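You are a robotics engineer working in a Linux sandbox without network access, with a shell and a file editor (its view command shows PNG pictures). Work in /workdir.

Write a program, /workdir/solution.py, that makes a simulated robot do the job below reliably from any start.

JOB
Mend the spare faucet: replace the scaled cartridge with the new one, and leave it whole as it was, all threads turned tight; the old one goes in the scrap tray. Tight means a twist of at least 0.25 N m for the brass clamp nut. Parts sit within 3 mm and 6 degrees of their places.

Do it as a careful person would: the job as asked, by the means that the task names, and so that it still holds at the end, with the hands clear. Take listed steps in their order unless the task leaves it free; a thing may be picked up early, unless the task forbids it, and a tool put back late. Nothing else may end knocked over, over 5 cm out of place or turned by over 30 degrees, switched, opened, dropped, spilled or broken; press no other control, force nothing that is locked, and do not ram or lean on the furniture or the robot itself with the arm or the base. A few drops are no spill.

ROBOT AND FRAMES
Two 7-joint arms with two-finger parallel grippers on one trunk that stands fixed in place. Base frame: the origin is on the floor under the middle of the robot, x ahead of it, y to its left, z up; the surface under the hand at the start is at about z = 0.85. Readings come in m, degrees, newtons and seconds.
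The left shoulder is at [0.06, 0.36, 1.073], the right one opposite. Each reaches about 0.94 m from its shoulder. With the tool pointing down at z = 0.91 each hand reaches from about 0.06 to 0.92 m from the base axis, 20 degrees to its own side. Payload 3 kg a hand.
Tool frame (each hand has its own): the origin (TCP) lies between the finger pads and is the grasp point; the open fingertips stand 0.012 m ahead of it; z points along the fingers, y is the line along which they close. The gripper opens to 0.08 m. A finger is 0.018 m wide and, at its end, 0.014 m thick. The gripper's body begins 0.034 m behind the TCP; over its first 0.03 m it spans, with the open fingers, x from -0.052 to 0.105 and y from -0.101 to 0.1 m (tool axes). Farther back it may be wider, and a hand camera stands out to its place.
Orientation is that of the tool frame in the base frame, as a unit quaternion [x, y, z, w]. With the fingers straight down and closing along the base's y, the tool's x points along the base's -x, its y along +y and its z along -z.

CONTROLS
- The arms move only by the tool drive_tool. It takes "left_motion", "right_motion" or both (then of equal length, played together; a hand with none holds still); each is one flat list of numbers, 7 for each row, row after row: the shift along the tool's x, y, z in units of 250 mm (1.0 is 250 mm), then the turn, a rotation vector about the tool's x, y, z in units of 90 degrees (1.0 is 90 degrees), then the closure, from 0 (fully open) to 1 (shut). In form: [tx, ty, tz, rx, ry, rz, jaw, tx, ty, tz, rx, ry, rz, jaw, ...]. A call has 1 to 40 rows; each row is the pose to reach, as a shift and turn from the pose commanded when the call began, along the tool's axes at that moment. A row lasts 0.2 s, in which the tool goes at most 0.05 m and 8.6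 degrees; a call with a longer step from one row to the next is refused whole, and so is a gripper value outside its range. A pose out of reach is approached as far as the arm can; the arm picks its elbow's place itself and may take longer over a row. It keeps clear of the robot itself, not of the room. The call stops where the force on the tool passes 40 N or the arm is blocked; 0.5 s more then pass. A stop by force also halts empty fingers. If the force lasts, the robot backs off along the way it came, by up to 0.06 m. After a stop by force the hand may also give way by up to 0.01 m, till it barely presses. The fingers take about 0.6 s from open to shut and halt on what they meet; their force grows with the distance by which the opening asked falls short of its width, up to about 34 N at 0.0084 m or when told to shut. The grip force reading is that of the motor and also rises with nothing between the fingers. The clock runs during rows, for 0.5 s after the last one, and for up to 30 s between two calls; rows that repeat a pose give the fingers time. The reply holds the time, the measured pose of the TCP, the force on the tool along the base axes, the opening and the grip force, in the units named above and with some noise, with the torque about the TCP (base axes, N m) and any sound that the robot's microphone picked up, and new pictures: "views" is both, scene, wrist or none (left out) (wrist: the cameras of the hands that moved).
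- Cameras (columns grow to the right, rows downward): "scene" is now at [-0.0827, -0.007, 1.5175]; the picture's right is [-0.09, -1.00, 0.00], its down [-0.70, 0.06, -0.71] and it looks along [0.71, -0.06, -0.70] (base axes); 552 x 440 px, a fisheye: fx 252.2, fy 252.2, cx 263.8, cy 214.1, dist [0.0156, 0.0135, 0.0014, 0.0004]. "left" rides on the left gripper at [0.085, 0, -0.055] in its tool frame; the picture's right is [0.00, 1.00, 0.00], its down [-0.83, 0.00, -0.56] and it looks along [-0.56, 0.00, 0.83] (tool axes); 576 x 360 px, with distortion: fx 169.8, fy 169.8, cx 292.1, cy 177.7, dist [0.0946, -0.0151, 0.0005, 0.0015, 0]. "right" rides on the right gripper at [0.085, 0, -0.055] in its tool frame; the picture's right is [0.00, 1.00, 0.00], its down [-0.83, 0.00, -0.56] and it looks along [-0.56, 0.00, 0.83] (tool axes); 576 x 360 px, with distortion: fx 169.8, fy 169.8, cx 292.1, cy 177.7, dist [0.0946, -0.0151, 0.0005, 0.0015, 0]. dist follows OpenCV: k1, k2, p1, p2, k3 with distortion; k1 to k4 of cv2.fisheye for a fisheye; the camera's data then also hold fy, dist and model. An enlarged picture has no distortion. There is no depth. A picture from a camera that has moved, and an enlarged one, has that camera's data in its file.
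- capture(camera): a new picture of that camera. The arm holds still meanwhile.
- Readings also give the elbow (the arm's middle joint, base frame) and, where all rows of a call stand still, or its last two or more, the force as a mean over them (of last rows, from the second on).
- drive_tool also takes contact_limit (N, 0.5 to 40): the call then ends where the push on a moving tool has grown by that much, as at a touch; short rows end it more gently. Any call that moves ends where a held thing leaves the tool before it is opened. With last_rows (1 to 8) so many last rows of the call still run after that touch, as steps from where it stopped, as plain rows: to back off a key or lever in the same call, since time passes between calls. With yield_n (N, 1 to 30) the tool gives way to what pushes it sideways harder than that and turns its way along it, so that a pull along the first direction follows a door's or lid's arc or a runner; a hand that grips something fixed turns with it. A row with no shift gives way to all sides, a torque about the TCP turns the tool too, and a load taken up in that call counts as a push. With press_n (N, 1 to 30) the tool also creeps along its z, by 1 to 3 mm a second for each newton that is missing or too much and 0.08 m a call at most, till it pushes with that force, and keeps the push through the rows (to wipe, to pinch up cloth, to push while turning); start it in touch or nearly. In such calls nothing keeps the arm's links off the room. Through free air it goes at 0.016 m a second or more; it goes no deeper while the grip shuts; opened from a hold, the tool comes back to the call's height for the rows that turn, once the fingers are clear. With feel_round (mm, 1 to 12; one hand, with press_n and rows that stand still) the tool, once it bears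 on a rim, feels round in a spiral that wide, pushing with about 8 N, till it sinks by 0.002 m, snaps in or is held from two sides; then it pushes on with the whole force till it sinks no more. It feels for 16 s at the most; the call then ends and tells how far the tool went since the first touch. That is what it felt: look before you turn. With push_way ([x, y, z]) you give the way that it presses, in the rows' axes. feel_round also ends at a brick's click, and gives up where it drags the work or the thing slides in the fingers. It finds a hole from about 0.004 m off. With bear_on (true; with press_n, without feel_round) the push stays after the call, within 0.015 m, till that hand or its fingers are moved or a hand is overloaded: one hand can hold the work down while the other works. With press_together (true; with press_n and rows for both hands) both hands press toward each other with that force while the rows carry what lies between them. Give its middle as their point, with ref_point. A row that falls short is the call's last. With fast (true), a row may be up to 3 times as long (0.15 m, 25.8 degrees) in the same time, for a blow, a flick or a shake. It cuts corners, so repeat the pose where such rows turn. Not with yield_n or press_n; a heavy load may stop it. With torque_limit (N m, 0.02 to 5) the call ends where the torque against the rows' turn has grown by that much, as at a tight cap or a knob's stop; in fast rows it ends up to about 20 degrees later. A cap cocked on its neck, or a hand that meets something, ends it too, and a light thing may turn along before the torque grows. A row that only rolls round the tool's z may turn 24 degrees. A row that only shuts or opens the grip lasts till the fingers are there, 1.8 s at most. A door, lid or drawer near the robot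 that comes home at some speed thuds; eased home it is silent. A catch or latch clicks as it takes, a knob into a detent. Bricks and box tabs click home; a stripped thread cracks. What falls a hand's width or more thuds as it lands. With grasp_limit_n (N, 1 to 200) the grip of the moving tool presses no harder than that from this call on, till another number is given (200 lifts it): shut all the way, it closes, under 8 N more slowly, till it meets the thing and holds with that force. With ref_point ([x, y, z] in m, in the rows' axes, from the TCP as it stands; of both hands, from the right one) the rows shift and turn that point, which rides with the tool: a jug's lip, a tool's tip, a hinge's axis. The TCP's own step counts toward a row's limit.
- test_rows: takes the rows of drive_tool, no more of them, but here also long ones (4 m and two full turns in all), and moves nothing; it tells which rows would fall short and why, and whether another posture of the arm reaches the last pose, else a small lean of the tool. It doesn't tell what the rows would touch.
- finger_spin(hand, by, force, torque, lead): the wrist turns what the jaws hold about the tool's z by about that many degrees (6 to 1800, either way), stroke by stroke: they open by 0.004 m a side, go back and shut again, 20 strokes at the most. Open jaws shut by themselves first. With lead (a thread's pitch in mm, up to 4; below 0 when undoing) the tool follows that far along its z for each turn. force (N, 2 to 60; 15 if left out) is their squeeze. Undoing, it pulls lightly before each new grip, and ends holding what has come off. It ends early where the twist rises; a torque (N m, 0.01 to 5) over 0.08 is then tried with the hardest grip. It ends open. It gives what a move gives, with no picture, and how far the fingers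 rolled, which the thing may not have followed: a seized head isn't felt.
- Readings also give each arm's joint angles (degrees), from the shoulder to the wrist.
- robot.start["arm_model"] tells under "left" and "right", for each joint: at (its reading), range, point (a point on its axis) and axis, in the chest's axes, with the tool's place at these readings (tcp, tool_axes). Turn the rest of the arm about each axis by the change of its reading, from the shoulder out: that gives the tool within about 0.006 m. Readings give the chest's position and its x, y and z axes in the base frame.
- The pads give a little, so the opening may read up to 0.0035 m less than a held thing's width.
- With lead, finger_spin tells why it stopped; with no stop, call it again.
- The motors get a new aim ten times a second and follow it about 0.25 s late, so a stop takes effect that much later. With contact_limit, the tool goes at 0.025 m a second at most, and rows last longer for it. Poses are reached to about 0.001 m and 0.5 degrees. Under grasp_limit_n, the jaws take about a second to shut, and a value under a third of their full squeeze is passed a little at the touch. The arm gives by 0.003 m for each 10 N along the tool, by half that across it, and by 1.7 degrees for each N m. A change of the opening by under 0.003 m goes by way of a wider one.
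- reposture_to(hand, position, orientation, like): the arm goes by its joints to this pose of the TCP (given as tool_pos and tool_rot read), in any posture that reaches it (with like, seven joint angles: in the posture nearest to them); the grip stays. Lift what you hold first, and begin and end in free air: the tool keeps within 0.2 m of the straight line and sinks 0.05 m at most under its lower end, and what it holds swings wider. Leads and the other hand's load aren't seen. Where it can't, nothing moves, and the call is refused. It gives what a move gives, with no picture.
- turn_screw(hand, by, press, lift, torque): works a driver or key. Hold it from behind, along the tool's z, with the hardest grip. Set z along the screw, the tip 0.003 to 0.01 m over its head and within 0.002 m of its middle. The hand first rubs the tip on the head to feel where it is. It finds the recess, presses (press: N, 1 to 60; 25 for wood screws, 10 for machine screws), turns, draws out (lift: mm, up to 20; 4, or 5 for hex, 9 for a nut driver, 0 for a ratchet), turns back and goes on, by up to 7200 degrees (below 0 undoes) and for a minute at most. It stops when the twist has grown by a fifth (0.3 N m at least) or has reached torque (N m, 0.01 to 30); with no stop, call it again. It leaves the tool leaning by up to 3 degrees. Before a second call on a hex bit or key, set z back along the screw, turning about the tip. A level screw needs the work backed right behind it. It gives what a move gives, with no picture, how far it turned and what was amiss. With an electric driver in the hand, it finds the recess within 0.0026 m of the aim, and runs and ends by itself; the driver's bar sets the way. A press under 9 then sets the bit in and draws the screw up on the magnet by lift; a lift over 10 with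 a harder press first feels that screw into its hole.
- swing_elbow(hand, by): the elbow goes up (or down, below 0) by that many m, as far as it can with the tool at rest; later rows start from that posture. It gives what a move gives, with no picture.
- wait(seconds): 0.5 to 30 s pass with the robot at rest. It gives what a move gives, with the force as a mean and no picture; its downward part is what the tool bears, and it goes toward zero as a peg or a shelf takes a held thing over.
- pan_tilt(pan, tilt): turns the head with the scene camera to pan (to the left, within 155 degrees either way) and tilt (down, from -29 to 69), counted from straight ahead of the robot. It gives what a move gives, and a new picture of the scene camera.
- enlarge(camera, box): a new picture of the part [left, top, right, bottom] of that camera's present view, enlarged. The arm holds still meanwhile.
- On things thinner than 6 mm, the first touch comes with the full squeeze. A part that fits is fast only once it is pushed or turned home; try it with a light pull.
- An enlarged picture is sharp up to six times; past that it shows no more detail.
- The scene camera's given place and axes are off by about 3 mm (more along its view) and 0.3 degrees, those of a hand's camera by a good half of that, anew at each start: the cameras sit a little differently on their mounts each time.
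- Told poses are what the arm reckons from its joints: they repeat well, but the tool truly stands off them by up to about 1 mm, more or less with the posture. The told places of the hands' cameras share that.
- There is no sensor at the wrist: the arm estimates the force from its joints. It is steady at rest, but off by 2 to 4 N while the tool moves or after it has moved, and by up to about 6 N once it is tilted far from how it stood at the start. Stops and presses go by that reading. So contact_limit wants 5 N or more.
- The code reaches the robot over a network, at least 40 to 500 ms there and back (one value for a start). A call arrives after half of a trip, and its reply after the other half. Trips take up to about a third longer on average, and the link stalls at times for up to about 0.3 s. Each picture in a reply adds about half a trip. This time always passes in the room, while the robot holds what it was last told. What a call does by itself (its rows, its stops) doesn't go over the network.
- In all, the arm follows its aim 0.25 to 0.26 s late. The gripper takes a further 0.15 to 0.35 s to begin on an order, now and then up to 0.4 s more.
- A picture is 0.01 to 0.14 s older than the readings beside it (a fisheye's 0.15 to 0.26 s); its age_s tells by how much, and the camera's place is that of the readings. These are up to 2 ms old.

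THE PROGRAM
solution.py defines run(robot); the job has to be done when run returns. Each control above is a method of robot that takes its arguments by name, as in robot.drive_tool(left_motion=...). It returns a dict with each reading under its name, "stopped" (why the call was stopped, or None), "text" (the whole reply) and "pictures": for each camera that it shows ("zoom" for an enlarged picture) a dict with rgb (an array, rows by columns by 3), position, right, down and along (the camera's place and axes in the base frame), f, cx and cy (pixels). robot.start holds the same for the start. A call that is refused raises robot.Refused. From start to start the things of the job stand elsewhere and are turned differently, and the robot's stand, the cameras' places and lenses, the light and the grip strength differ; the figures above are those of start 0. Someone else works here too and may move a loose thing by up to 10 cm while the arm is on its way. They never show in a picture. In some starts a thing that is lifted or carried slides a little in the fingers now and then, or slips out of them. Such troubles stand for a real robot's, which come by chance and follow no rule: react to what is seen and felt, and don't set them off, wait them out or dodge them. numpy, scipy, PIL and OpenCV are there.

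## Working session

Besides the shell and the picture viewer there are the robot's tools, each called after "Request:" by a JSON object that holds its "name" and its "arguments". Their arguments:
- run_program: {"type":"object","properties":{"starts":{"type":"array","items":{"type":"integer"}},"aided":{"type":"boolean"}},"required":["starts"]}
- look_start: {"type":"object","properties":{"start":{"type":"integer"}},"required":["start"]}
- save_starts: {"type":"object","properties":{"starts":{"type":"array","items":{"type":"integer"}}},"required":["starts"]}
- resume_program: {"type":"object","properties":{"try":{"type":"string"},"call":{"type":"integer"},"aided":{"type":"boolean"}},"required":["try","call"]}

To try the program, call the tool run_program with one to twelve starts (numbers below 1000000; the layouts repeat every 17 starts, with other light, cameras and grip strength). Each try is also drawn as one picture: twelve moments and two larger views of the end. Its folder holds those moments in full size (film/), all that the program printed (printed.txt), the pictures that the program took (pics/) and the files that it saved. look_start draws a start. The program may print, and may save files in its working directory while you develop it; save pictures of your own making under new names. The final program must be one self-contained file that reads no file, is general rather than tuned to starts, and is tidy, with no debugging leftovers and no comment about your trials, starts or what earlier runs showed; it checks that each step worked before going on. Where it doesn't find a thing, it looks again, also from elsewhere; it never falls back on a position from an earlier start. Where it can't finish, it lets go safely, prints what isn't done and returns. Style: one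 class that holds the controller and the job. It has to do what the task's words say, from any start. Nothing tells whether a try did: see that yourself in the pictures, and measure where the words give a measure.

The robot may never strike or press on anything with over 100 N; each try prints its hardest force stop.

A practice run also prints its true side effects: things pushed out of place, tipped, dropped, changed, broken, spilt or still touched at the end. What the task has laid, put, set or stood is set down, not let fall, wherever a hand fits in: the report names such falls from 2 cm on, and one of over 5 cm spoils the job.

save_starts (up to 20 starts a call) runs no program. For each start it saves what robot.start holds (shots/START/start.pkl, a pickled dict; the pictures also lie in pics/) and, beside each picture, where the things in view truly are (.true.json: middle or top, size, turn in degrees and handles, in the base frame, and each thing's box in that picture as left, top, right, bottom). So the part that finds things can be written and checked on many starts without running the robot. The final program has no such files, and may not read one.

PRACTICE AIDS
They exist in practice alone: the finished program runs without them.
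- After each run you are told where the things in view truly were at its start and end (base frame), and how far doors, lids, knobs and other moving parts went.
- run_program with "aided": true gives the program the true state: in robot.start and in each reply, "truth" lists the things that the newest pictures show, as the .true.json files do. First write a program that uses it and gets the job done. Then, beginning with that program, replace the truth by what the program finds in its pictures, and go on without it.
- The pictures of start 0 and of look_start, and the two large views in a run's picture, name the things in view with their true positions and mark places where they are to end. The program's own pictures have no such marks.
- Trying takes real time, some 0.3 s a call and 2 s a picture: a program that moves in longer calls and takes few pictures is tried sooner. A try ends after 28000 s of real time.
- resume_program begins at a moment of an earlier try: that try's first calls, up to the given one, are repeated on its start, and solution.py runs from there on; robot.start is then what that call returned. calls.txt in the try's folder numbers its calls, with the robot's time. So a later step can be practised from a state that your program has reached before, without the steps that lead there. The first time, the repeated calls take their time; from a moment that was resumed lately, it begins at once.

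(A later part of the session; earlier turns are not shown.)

View /workdir/v/a.png

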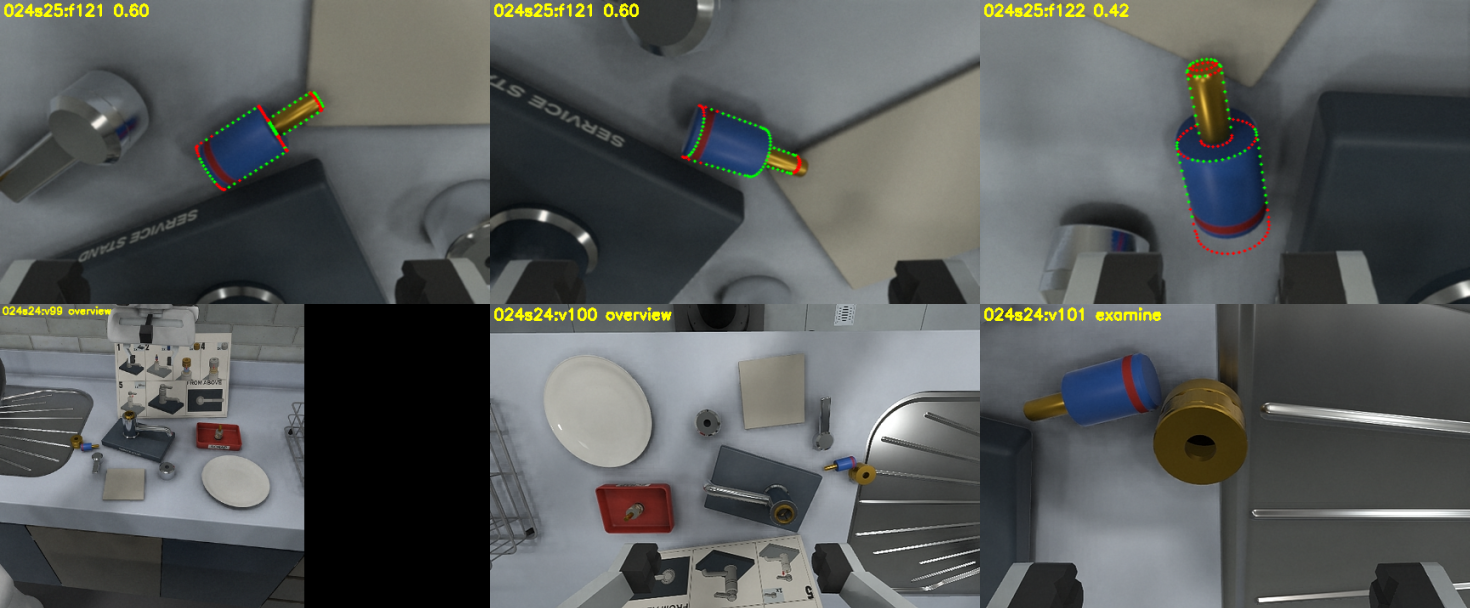

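```bash
cd /workdir; ls; wc -l src/*.py; ls runs | tail -12
```

```text
exp
good_020.py.txt
pics
runs
shots
solution.py
src
start0
tools
v
  179 src/a_head.py
  360 src/b_vision.py
  892 src/c_class.py
   85 src/dev.py
   32 src/v0.py
 1548 total
021_start115
021_start116
022_start108
023_start105
024_start19
024_start22
024_start24
024_start25
024_start26
024_start27
024_start29
024_start30
```

```bash
cd /workdir; cat src/a_head.py
```

```text
"""Replace the cartridge of the spare faucet.

Lever, cover and clamp nut come off and are set down on bare counter, the scaled
cartridge goes into the scrap tray, and the faucet is built up again round the new one.
Things are located by fitting the edges of their shapes to enlarged pictures.
A pose is a pair (rotation matrix, position in m); a part's origin is the middle of its foot.
"""
from collections import namedtuple
from itertools import product
from operator import itemgetter
from types import SimpleNamespace as Record

import cv2
import numpy as np
from scipy.spatial.transform import Rotation

Grip = namedtuple("Grip", "point width squeeze tip rise cost", defaults=(None, None, 0, 0))

COUNTER = 0.85
DEEPEST = COUNTER - 0.019
AHEAD, LEFT, UP = np.eye(3)
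FINGERS_DOWN = np.diag([-1.0, 1.0, -1.0])
SIDE = {"left": 1, "right": -1}
OTHER = {"left": "right", "right": "left"}

LEVER, COVER, NUT, OLD, NEW = "lever", "chrome cover", "clamp nut", "scaled cartridge", "new cartridge"
BODY, TRAY = "faucet body", "scrap tray"
PLAIN, BRASS, BLUE, RED = range(4)

# Shapes in mm. drums: (radius, foot, top, colour); rings: (radius, height, weight);
# bars: (middle, half size, rise in degrees, bevel, weight).
CARTRIDGE_RINGS = [(3.95, 60, 1.5), (4.9, 58.5, 0.5), (4.8, 35.5, 1), (12.3, 35.3, 1), (12.2, 0.5, 1)]
SHAPES = {
    BODY: dict(drums=[(29, 25, 28, PLAIN), (24.4, 28, 106.8, PLAIN), (16.45, 107, 113.4, BRASS)],
               rings=[(28.1, 30, 0.2), (24.4, 106.9, 1), (16.5, 107.5, 0.5), (16.45, 113.45, 0.5),
                      (15.35, 115.3, 1), (13.9, 115.3, 1), (12.9, 114.2, 1)],
               bars=[((30, 0, 12), (110, 70, 11.8), 0, 0, 0.2), ((88, 0, 80), (66, 10.5, 10.5), 14, 0, 0)]),
    OLD: dict(drums=[(12.4, 0, 35.3, PLAIN), (4.9, 35.5, 58.5, BRASS)], rings=CARTRIDGE_RINGS),
    NEW: dict(drums=[(12.4, 0, 35.3, BLUE), (4.9, 35.5, 58.5, BRASS)], rings=CARTRIDGE_RINGS),
    NUT: dict(drums=[(20.5, 0, 28.5, BRASS)],
              rings=[(6.8, 29.2, 1.5), (20.47, 28.5, 1), (20.7, 11.8, 0.3), (20.5, 0.7, 1), (17, 0, 1)]),
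    COVER: dict(drums=[(24.4, 0, 30.7, PLAIN), (19.8, 30.7, 35.1, PLAIN)],
                rings=[(6.9, 35.2, 1.5), (19.85, 35.2, 1), (24.37, 30.7, 1), (24.35, 0.35, 0.5), (21.5, 0, 1)]),
    LEVER: dict(drums=[(17.85, 0, 22, PLAIN), (13.9, 22, 26, PLAIN)],
                rings=[(13.9, 26.15, 1.5), (17.87, 22.1, 1.5), (17.8, 0.4, 0.7), (5.2, 0, 1.5)],
                bars=[((47, 0, 22.9), (32.5, 9, 4.4), 9, 2, 0.3)]),
    TRAY: dict(bars=[((0, y, 15), (75, 1.5, 15), 0, 0, 0) for y in (-53.5, 53.5)]
               + [((x, 0, 15), (1.5, 55, 15), 0, 0, 0) for x in (-73.5, 73.5)]),
}

# home: height of the mounted part's foot over the counter; entry: how far over that it first meets the faucet;
# hold: height of the usual grasp point over its foot; colour: what gives it away from afar.
PARTS = {
    LEVER: Record(home=0.1423, entry=0.015, width=0.0357, hold=0.0155, colour=PLAIN, middle=AHEAD * 0.025 + UP * 0.016),
    COVER: Record(home=0.1071, entry=0.031, width=0.0488, hold=0.021, colour=PLAIN, middle=UP * 0.018),
    NUT: Record(home=0.108, entry=0.025, width=0.041, hold=0.018, colour=BRASS, middle=UP * 0.015),
    OLD: Record(home=0.097, entry=0.019, width=0.0248, hold=0.0325, colour=BRASS, middle=UP * 0.028),
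    NEW: Record(home=0.097, entry=0.019, width=0.0248, hold=0.0325, colour=BLUE, middle=UP * 0.028),
}

# Other grips, for a part that lies where the usual one does not fit. squeeze: the only direction in which the
# fingers can close, if there is just one; tip: what should point up when it is set down; rise: extra height.
CARTRIDGE_GRIPS = [Grip(UP * 0.049, 0.0097, tip=UP, cost=100), Grip(UP * 0.03, 0.06, squeeze=UP, cost=220)]
SPARE_GRIPS = {
    LEVER: [Grip((0.063, 0, 0.0254), 0.0088, squeeze=(-0.156, 0, 0.988), tip=AHEAD, cost=100),
            Grip((0.055, 0, 0.0242), 0.018, squeeze=LEFT, cost=220), Grip(UP * 0.013, 0.026, squeeze=UP, cost=220)],
    COVER: [Grip(UP * 0.0176, 0.0352, squeeze=UP, rise=0.018, cost=220)],
    NUT: [Grip(UP * 0.0146, 0.029, squeeze=UP, rise=0.014, cost=220)],
    OLD: CARTRIDGE_GRIPS,
    NEW: CARTRIDGE_GRIPS,
}

CELL = 0.004
GRID = np.dstack(np.meshgrid(np.arange(0.2, 1.0, CELL), np.arange(-0.5, 0.7, CELL), [COUNTER], indexing="ij"))
WORK_BAND = (GRID[..., 0] > 0.52) & (GRID[..., 0] < 0.8)
DIRECTIONS = 12
PASSABLE = 0.38
ANY_WAY = (0.006, 0.006, 0.008, 10, 10, 10)

WIDEST = 0.08
THREAD_PITCH = 0.0015
THREAD_LENGTH = 0.0045
TIGHT = 0.25
WRIST_GIVE = 1.7
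STANDOFF = 0.07
HEADROOM = 0.065
REST = {"left": (0.45, 0.45, 1.22), "right": (0.47, -0.43, 1.22)}
LOOKOUTS = [(0.55, 0.08, 1.2), (0.6, 0.38, 1.2), (0.45, -0.12, 1.2)]


def turn(axis, degrees):
    return Rotation.from_rotvec(np.multiply(axis, degrees), degrees=True).as_matrix()


def rotation_vector(rotation):
    return Rotation.from_matrix(rotation).as_rotvec(degrees=True)


def length(vectors):
    return np.linalg.norm(vectors, axis=-1)


def unit(vectors):
    return vectors / (length(vectors)[..., None] + 1e-12)


def heading(vector):
    return np.degrees(np.arctan2(vector[1], vector[0]))


def lean(vector):
    """Angle between a unit vector and the upward direction."""
    return np.degrees(np.arccos(np.clip(vector[2], -1, 1)))


def wrap(degrees):
    return (degrees + 180) % 360 - 180


def chain(outer, inner):
    return outer[0] @ inner[0], outer[1] + outer[0] @ inner[1]


def invert(pose):
    return pose[0].T, -pose[0].T @ pose[1]


def raised(pose, height):
    return pose[0], pose[1] + UP * height


def outward(pose, points):
    return points @ pose[0].T + pose[1]


def inward(pose, points):
    return (points - pose[1]) @ pose[0]


def circle(count):
    angles = np.arange(count) * 2 * np.pi / count
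    return np.c_[np.cos(angles), np.sin(angles), np.zeros(count)]


def camera_pose(picture):
    return np.array([picture[key] for key in ("right", "down", "along")]).T, np.array(picture["position"], float)


def righting(vector, short=0):
    """The smallest rotation that brings a unit vector upright, or to within so many degrees of that."""
    return turn(unit(np.cross(vector, UP) + 1e-9 * AHEAD), max(lean(vector) - short, 0))


def pointing_down(yaw, tilt=0):
    """Tool orientation whose camera looks toward yaw; a tilt above zero lowers the camera's side."""
    return turn(UP, yaw) @ turn(LEFT, -tilt) @ FINGERS_DOWN


def swing_and_yaw(rotation):
    """A tool orientation as the lean of its fingers (a rotation vector) and its yaw."""
    upright = righting(-rotation[:, 2])
    return rotation_vector(upright.T), heading(-(upright @ rotation)[:, 0])


def withdrawn(tool, distance):
    return tool[0], tool[1] - distance * tool[0][:, 2]


def lattice(*spans):
    """Points that fill a box given by its spans in mm."""
    axes = [np.linspace(low, high, int(np.ceil(abs(high - low) / 15)) + 1) for low, high in spans]
    return np.array(list(product(*axes))) / 1000


FINGER = np.vstack([lattice((-9, 9), (0, 14), (-12, 12)), lattice((-12, 12), (12, 27), (-34, -22))])
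HAND = np.vstack([lattice((-14, 14), (-93, 93), (-34, -34)), lattice((-20, 20), (-100, 100), (-60, -45)),
                  lattice((-52, -30), (-17, 17), (-75, -45)), lattice((75, 95), (-17, 17), (-48, -48)),
                  lattice((60, 105), (-17, 17), (-75, -60)), lattice((-22, 22), (-100, 100), (-100, -100))])
```

```bash
cd /workdir; cat src/b_vision.py
```

```text
def build_shape(*names):
    """Solids, edge samples and colour samples of one part, or of the body with parts mounted on it."""
    drums, bars, edges, paint = [], [], [], []
    for name in names:
        foot = PARTS[name].home * 1000 if BODY in names and name != BODY else 0
        for radius, low, high, colour in SHAPES[name].get("drums", []):
            drums.append(np.array([radius, foot + low, foot + high]) / 1000)
            bands = [(radius, z) for z in np.arange(high - 3, low + 6, -7)]
            bands += [(0.75 * radius, high), (0.92 * radius, low)] * (name != BODY)
            paint += [[*(r * way + UP * (foot + z)), colour] for r, z in bands for way in circle(int(r))]
        for radius, height, weight in SHAPES[name].get("rings", []):
            edges += [[*(radius * way + UP * (foot + height)), *np.cross(UP, way), weight]
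                      for way in circle(int(3 * radius) + 6)]
        for middle, half, rise, bevel, weight in SHAPES[name].get("bars", []):
            pose = turn(LEFT, -rise), np.add(middle, UP * foot)
            bars.append(((pose[0], pose[1] / 1000), (np.array(half) - bevel / 2) / 1000))
            for along, first, second in product(range(3 * (weight > 0)), (-1, 1), (-1, 1)):
                way, one, two = np.roll(np.eye(3), -along, axis=0)
                for inset in [first * one, second * two][:1 + (bevel > 0)]:
                    corner = (first * one + second * two) * half - bevel * inset
                    edges += [[*outward(pose, corner + way * t), *(pose[0] @ way), 3 * weight]
                              for t in np.arange(3 - half[along], half[along] - 2, 6)]
    edges, paint = np.reshape(edges, (-1, 7)), np.reshape(paint, (-1, 4))
    return Record(drums=drums, bars=bars, points=edges[:, :3] / 1000, tangents=edges[:, 3:6], weights=edges[:, 6],
                  spots=paint[:, :3] / 1000, colours=paint[:, 3].astype(int))


def distance_to(shape, pose, points):
    """Distance of points from a shape, below zero inside it."""
    local = inward(pose, points)
    across = length(local[..., :2])
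    excesses = [np.stack([across - radius, abs(local[..., 2] - (low + high) / 2) - (high - low) / 2], -1)
                for radius, low, high in shape.drums]
    excesses += [abs(inward(frame, local)) - half for frame, half in shape.bars]
    return np.min([length(np.maximum(e, 0)) + np.minimum(e.max(-1), 0) for e in excesses], axis=0)


def log_colours(picture):
    return cv2.GaussianBlur(np.log(picture["rgb"].astype(np.float32) + 20), (0, 0), 1.1)


def colour_cast(picture):
    logs = log_colours(picture)[picture["rgb"].min(2) > 50]
    return np.median(logs - logs.mean(1, keepdims=True), axis=0)


def make_view(picture, eye, cast, screens=()):
    """A picture with its camera, its gradients in units of its grain, and the colour class of each pixel."""
    red, green, blue = cv2.split(log_colours(picture) - cast)
    tones = np.dstack([(red + green + blue) / 3, 0.7 * (red - blue)])
    slopes = np.dstack([cv2.Sobel(tones, cv2.CV_32F, 1, 0), cv2.Sobel(tones, cv2.CV_32F, 0, 1)]) / 8
    colours = np.select([(red - green > 0.4) & (green - blue < 0.3), (red - blue > 0.33) & (green - blue > 0.2),
                         (blue - red > 0.3) & (blue - green > 0.19)], [RED, BRASS, BLUE], PLAIN)
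    return Record(tones=tones, slopes=slopes / max(np.median(length(slopes)), 0.003), colours=colours.astype(np.uint8),
                  eye=eye, axes=np.array([picture[key] for key in ("right", "down", "along")]), focal=picture["f"],
                  centre=np.array([picture["cx"], picture["cy"]]), screens=list(screens), maps={})


def project(view, points):
    seen = (points - view.eye) @ view.axes.T
    return view.centre + view.focal * seen[..., :2] / np.maximum(seen[..., 2:], 1e-3)


def shifted_pixels(view, points, shifts):
    """Flat pixel indices of the points, a row for each shift."""
    x, y, z = ((view.axes @ (points - view.eye).T).astype(np.float32)[:, None]
               + (view.axes @ shifts.T).astype(np.float32)[..., None])
    height, width = view.colours.shape
    scale = view.focal / np.maximum(z, 1e-3)
    return ((y * scale + float(view.centre[1] + 0.5)).clip(0, height - 1).astype(np.int32) * width
            + (x * scale + float(view.centre[0] + 0.5)).clip(0, width - 1).astype(np.int32))


def sample(image, pixels, mode=cv2.INTER_LINEAR):
    if not pixels.size:
        return np.zeros(pixels.shape[:-1] + image.shape[2:])
    return cv2.remap(image, pixels.astype(np.float32), None, mode)


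def behind_bar(frame, half, points, eye):
    start = inward(frame, points)
    ray = inward(frame, eye) - start + 1e-12
    near, far = (-half - start) / ray, (half - start) / ray
    return np.maximum(np.minimum(near, far).max(-1), 0) < np.minimum(np.maximum(near, far).min(-1), 1)


def in_sight(view, points):
    """Which points lie in the picture and are not hidden by the shapes known to stand in the view."""
    pixels = project(view, points)
    seen = ((pixels > 3) & (pixels < np.array(view.colours.shape[::-1]) - 4)).all(-1)
    for shape, pose in view.screens:
        seen &= exposed(shape, inward(pose, points).reshape(-1, 3), inward(pose, view.eye)).reshape(seen.shape)
    return seen


def exposed(shape, points, eye, skin=3e-4):
    """Which points a shape does not hide from the eye, all in the shape's own frame."""
    ray = eye - points + 1e-12
    nearest = -(points * ray)[:, :2].sum(1) / (ray[:, :2] ** 2).sum(1)
    hidden = np.zeros(len(points), bool)
    for radius, low, high in shape.drums:
        ends = (np.array([[low + skin], [high - skin]]) - points[:, 2]) / ray[:, 2]
        enter, leave = np.maximum(ends.min(0), 0), ends.max(0)
        closest = points + np.clip(nearest, enter, leave)[:, None] * ray
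        hidden |= (leave > enter) & (length(closest[:, :2]) < radius - skin)
    for frame, half in shape.bars:
        hidden |= behind_bar(frame, half - skin, points, eye)
    return ~hidden


def outline(view, shape, pose):
    """Points, picture directions and weights of the edges that a shape turns toward a camera."""
    eye = inward(pose, view.eye)
    points, tangents, weights = [shape.points], [shape.tangents], [shape.weights]
    for (radius, low, high), side in product(shape.drums, (-1, 1)):
        if length(eye[:2]) > 1.2 * radius:
            angle = np.arctan2(eye[1], eye[0]) + side * np.arccos(radius / length(eye[:2]))
            heights = np.arange(low + 0.003, high - 0.002, 0.003)
            points.append(radius * np.array([np.cos(angle), np.sin(angle), 0]) + np.outer(heights, UP))
            tangents.append(np.outer(np.ones(len(heights)), UP))
            weights.append(np.full(len(heights), length(unit(eye - UP * high)[:2])))
    points, tangents, weights = map(np.concatenate, (points, tangents, weights))
    keep = exposed(shape, points, eye)
    points, tangents = outward(pose, points[keep]), tangents[keep] @ pose[0].T
    return points, unit(project(view, points + 1e-4 * tangents) - project(view, points)), weights[keep]


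def direction_classes(ways):
    return np.round(heading(ways.T) * DIRECTIONS / 180).astype(int) % DIRECTIONS


def balanced(ways, weights):
    """Weights cut down where many edges run the same way, so that a few straight lines cannot pass for a part."""
    classes = direction_classes(ways)
    totals = np.bincount(classes, weights, DIRECTIONS)
    shares = (totals + np.roll(totals, 1) + np.roll(totals, -1)) / (weights.sum() + 1e-9)
    capped = weights / np.maximum(shares[classes], 0.3)
    return capped * weights.sum() / (capped.sum() + 1e-9)


def colour_match(view, shape, pose):
    """Share of a shape's visible surface that has the right colour."""
    spots = outward(pose, shape.spots)
    seen = exposed(shape, shape.spots, inward(pose, view.eye)) & in_sight(view, spots)
    right = sample(view.colours, project(view, spots[None]), cv2.INTER_NEAREST)[0] == shape.colours
    return (right & seen).sum() / max(seen.sum(), 1)


def find_edges(view, shape, pose, reach):
    """For each visible edge sample: its point, normal, weight, and the gap to and strength of the picture's edge."""
    points, along, weights = outline(view, shape, pose)
    seen = in_sight(view, points)
    across = along[:, ::-1] * [-1, 1]
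    steps = np.arange(-reach - 0.5, reach + 0.6, 0.5)
    track = project(view, points)[:, None] + steps[:, None] * across[:, None]
    slopes = sum(sample(view.slopes, track + k * along[:, None]) for k in (-2.5, 0, 2.5)) / 3
    rise, skew = (length(slopes[..., :2] * way[:, None, :1] + slopes[..., 2:] * way[:, None, 1:])
                  for way in (across, along))
    before, here, after = rise[:, :-2], rise[:, 1:-1], rise[:, 2:]
    clean = np.maximum(here - 2 * skew[:, 1:-1], 0) ** 2 * ((here > before) & (here >= after))
    strength = clean / (clean + 2)
    gaps = steps[1:-1] + np.clip(0.25 * (before - after) / np.minimum(before - 2 * here + after, -1e-6), -0.5, 0.5)
    best = np.arange(len(points)), np.argmax(strength * np.exp(-(steps[1:-1] / reach) ** 2), axis=1)
    return points, across, weights * seen, gaps[best], strength[best]


def agreement(views, shape, pose):
    """How well the pictures bear out a shape at a pose, from 0 to 1."""
    marks = []
    for view in views:
        points, across, weights, _, strength = find_edges(view, shape, pose, 1.5)
        edges = balanced(across, weights) @ strength / max(weights.sum(), 0.35 * len(points), 20)
        marks.append(edges * min(1, colour_match(view, shape, pose) / 0.6) ** 2)
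    return float(np.mean(marks))


def refine(views, shape, pose, spread, frame=np.eye(3), reaches=(8, 6, 4, 3, 2, 2)):
    """Pull a pose onto the pictures' edges. spread: how far it may shift (m) and turn (degrees) in frame's axes."""
    scale = np.kron(np.eye(2), frame) * np.r_[spread[:3], np.radians(spread[3:])]
    moved = np.zeros(6)
    for reach in reaches:
        rows, gaps, trust = [], [], []
        for view in views:
            points, across, weights, gap, strength = find_edges(view, shape, pose, reach)
            seen = (points - view.eye) @ view.axes.T
            pull = view.focal / seen[:, 2:] * np.c_[across, -(across * seen[:, :2]).sum(1) / seen[:, 2]] @ view.axes
            rows.append(np.c_[pull, np.cross(points - pose[1], pull)] @ scale)
            gaps.append(gap)
            trust.append(weights * strength)
        rows, gaps, trust = map(np.concatenate, (rows, gaps, trust))
        step = np.zeros(6)
        for _ in range(4):
            weighted = rows.T * trust / (1 + ((gaps - rows @ step) / (0.35 * reach)) ** 2) ** 2 / reach ** 2
            step = np.linalg.solve(weighted @ rows + np.eye(6), weighted @ gaps - moved)
        moved += step
        step = scale @ step
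        pose = Rotation.from_rotvec(step[3:]).as_matrix() @ pose[0], pose[1] + step[:3]
    return pose


def direction_maps(view, slack):
    """For each edge direction, how strongly such an edge passes within slack pixels."""
    gx, gy = view.slopes[..., :2], view.slopes[..., 2:]
    cosine, sine = (gy * gy - gx * gx).sum(2), -2 * (gx * gy).sum(2)
    cosine, sine = (cv2.GaussianBlur(layer, (0, 0), 1) for layer in (cosine, sine))
    energy = np.hypot(cosine, sine) + 1e-6
    brush = cv2.getStructuringElement(cv2.MORPH_ELLIPSE, (2 * slack + 1,) * 2)
    maps = np.array([cv2.dilate(np.maximum((cosine * c + sine * s) / energy, 0) ** 6 * energy / (energy + 6), brush)
                     for c, s, _ in circle(DIRECTIONS).astype(np.float32)])
    maps = np.array([cv2.GaussianBlur(layer, (0, 0), 0.5 * slack) for layer in maps - 0.7 * maps.mean(0)])
    maps[:, [0, -1]] = maps[:, :, [0, -1]] = 0
    return maps


def disc(radius, pitch, levels=(0,)):
    """Points that fill a level disc, on each of the levels."""
    steps = np.arange(-int(radius / pitch), int(radius / pitch) + 1) * pitch
    return np.array([point for point in product(steps, steps, levels) if length(point[:2]) <= radius + 1e-6])


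def likeliest(views, shape, poses, shifts, pitch, count):
    """Distinct ones of the poses, each tried with all the shifts, whose outlines and colours match the views best."""
    rotations, positions = map(np.array, zip(*poses))
    positions = positions[:, None] + shifts
    marks = np.where(positions[..., 2] + (rotations[:, 2] @ shape.points.T).min(1)[:, None] < DEEPEST, -9.0, 0)
    thinned = slice(None, None, round(pitch / 0.0021))
    for view in views:
        middle = outward(poses[0], np.median(shape.points, axis=0)) + shifts.mean(0)
        slack = max(1, round(0.4 * pitch * view.focal / length(middle - view.eye)))
        if slack not in view.maps:
            view.maps[slack] = direction_maps(view, slack)
        for mark, pose in zip(marks, poses):
            points, along, weights = (values[thinned] for values in outline(view, shape, pose))
            pixels = direction_classes(along) * view.colours.size + shifted_pixels(view, points, shifts)
            mark += view.maps[slack].take(pixels) @ balanced(along, weights) / max(weights.sum(), 10)
            facing = np.flatnonzero(exposed(shape, shape.spots, inward(pose, view.eye)))[thinned]
            colours = view.colours.take(shifted_pixels(view, outward(pose, shape.spots[facing]), shifts))
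            mark += 0.4 * (colours == shape.colours[facing]).sum(1) / max(len(facing), 1)
    for _ in range(count):
        which, where = np.unravel_index(marks.argmax(), marks.shape)
        alike = length((rotations - rotations[which])[..., 0 if shape.bars else 2]) < 70 * pitch
        marks[alike[:, None] & (length(positions - positions[which, where]) < 1.8 * pitch)] = -np.inf
        yield rotations[which], positions[which, where]


def search(views, shape, poses, radius, spread, frame=np.eye(3), pitch=0.002, tries=6, levels=(0,)):
    """Best (agreement, pose) of a shape near any of the poses, shifted over a disc round frame's third axis."""
    guesses = likeliest(views, shape, poses, disc(radius, pitch, levels) @ frame.T, pitch, tries)
    fits = [refine(views, shape, guess, spread, frame) for guess in guesses]
    return max(((agreement(views, shape, pose), pose) for pose in fits), key=itemgetter(0))


def tumbled(name, pose, most, step):
    """A part's pose turned about its middle in every way, by steps up to an angle."""
    leans = [turn(way, tilt) for tilt in range(0, most + 1, step)
             for way in circle(max(1, round(360 / step * np.sin(np.radians(tilt)))))]
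    rolls = [turn(UP, roll) for roll in range(0, 360, step) if abs(wrap(roll)) <= most * (name == LEVER)]
    middle = PARTS[name].middle
    return [chain(pose, (one @ two, middle - one @ two @ middle)) for one, two in product(leans, rolls)]


def hunt(views, name, shape, pose, most, shifts):
    """Best (agreement, pose) of a part that may have tumbled by up to an angle and moved by one of the shifts."""
    def gaps(points):
        return np.min([distance_to(*screen, points) for screen in views[0].screens], axis=0)

    shifts = shifts[gaps(outward(pose, PARTS[name].middle) + shifts) > 0.002]
    fits = [search(views, shape, tumbled(name, guess, 8, 8), 0.006, ANY_WAY, pitch=0.003, tries=1,
                   levels=np.arange(-2, 3) * 0.003)
            for guess in likeliest(views, shape, tumbled(name, pose, most, 18), shifts, 0.006, 50)]
    return max(((mark * (gaps(outward(fit, shape.points)).min() > -0.005), fit) for mark, fit in fits),
               key=itemgetter(0))


def seen_from_above(view, image, height=0.0):
    """An image of the view laid out on the grid at a height over the counter, and which cells it shows."""
    points = GRID + UP * height
    return sample(image.astype(np.float32), project(view, points)), in_sight(view, points)


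def on_grid(layer, points):
    cells = np.round((points[..., :2] - GRID[0, 0, :2]) / CELL).astype(int)
    return layer[cells[..., 0].clip(0, layer.shape[0] - 1), cells[..., 1].clip(0, layer.shape[1] - 1)]


def room_within(mask):
    """Distance of each cell of a mask from its border."""
    return cv2.distanceTransform(np.pad(mask, 1).astype(np.uint8), cv2.DIST_L2, 5)[1:-1, 1:-1] * CELL


def peaks(layer, least, apart, count):
    """Grid points of the highest separate maxima of a layer."""
    layer, found = layer.copy(), []
    while len(found) < count and layer.max() > least:
        found.append(GRID[np.unravel_index(layer.argmax(), layer.shape)])
        layer[length(GRID - found[-1]) < apart] = -np.inf
    return found


def dark_slabs(view):
    """Middles and headings of dark rectangles of the size of the faucet's stand on the counter, likeliest first."""
    light, shown = seen_from_above(view, np.where(view.colours == RED, 9, view.tones[..., 0]), 0.012)
    darkness = shown * np.clip((np.percentile(light[shown], 75) - light - 0.2) / 0.4, 0, 1)
    bare = bare_counter(view).astype(np.float32)
    half = np.array(SHAPES[BODY]["bars"][0][1][:2]) / 1000
    offsets = GRID[:85, :85] - GRID[42, 42]
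    headings, marks = np.arange(0, 180, 5), []
    for yaw in headings:
        outside = (abs(offsets @ turn(UP, yaw))[..., :2] - half).max(-1)
        inner, outer = (outside > -0.04) & (outside < 0.006), (outside > 0.012) & (outside < 0.04)
        marks.append(cv2.filter2D(darkness, -1, inner / inner.sum() - 0.5 * outer / outer.sum())
                     + np.minimum(cv2.filter2D(bare, -1, outer / outer.sum()) - 0.4, 0))
    return [(spot, headings[on_grid(np.argmax(marks, 0), spot)]) for spot in peaks(np.max(marks, 0), 0.45, 0.15, 2)]


def red_tray(view, height):
    """Pose of the largest red patch, if it has the tray's size."""
    red, shown = seen_from_above(view, view.colours == RED, height)
    patches, _ = cv2.findContours(((red > 0.5) & shown).astype(np.uint8).T.copy(), cv2.RETR_EXTERNAL,
                                  cv2.CHAIN_APPROX_NONE)
    if not patches:
        return None
    middle, sides, angle = cv2.minAreaRect(max(patches, key=cv2.contourArea))
    if not (0.095 < min(sides) * CELL < 0.165 and 0.135 < max(sides) * CELL < 0.185):
        return None
    return turn(UP, angle + 90 * (sides[1] > sides[0])), GRID[0, 0] + np.r_[middle, 0] * CELL


def surface_tones(view):
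    """Which cells show a smooth surface, and each cell's lightness and warmth against the counter's."""
    tones, shown = seen_from_above(view, view.tones)
    tones[~shown] = np.median(tones[shown], axis=0)
    steps = length(np.dstack([cv2.Sobel(tones, cv2.CV_32F, 1, 0), cv2.Sobel(tones, cv2.CV_32F, 0, 1)])) / 8
    smooth = shown & (steps < 0.035)
    seeds = tones[smooth & WORK_BAND]
    tones -= np.median(seeds[seeds[:, 0] > np.percentile(seeds[:, 0], 75) - 0.3], axis=0)
    return smooth, tones[..., 0], cv2.blur(tones[..., 1], (3, 3))


def bare_counter(view):
    """Cells that show the counter's own surface."""
    smooth, light, warmth = surface_tones(view)
    alike = smooth & (abs(light) < 0.4) & (abs(warmth) < 0.045)
    _, labels = cv2.connectedComponents((room_within(alike) > 1.5 * CELL).astype(np.uint8), connectivity=4)
    counts = np.bincount(labels[WORK_BAND], minlength=labels.max() + 1)
    return cv2.dilate(((counts[labels] > 100) & (labels > 0)).astype(np.uint8), np.ones((5, 5))) > 0


def gap_to_leaflet(view, beyond):
    """Distance of each cell from the leaflet that leans at the back of the counter; below zero behind its foot."""
    _, light, warmth = surface_tones(view)
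    paper = room_within((light > -0.4) & (warmth > 0.08) & (warmth < 0.35) & (GRID[..., 0] > beyond)) > 1.5 * CELL
    _, clusters = cv2.connectedComponents(cv2.dilate(paper.astype(np.uint8), np.ones((21, 21))))
    covered = np.zeros(paper.shape, np.uint8)
    if paper.any():
        sheet = paper & (clusters == np.bincount(clusters[paper]).argmax())
        cv2.fillConvexPoly(covered, cv2.convexHull(cv2.findNonZero(sheet.astype(np.uint8))), 1)
    covered = cv2.dilate(covered, np.ones((5, 5)))
    return (cv2.distanceTransform(1 - covered, cv2.DIST_L2, 5).clip(0, 250) - np.cumsum(covered, 0, float)) * CELL
```

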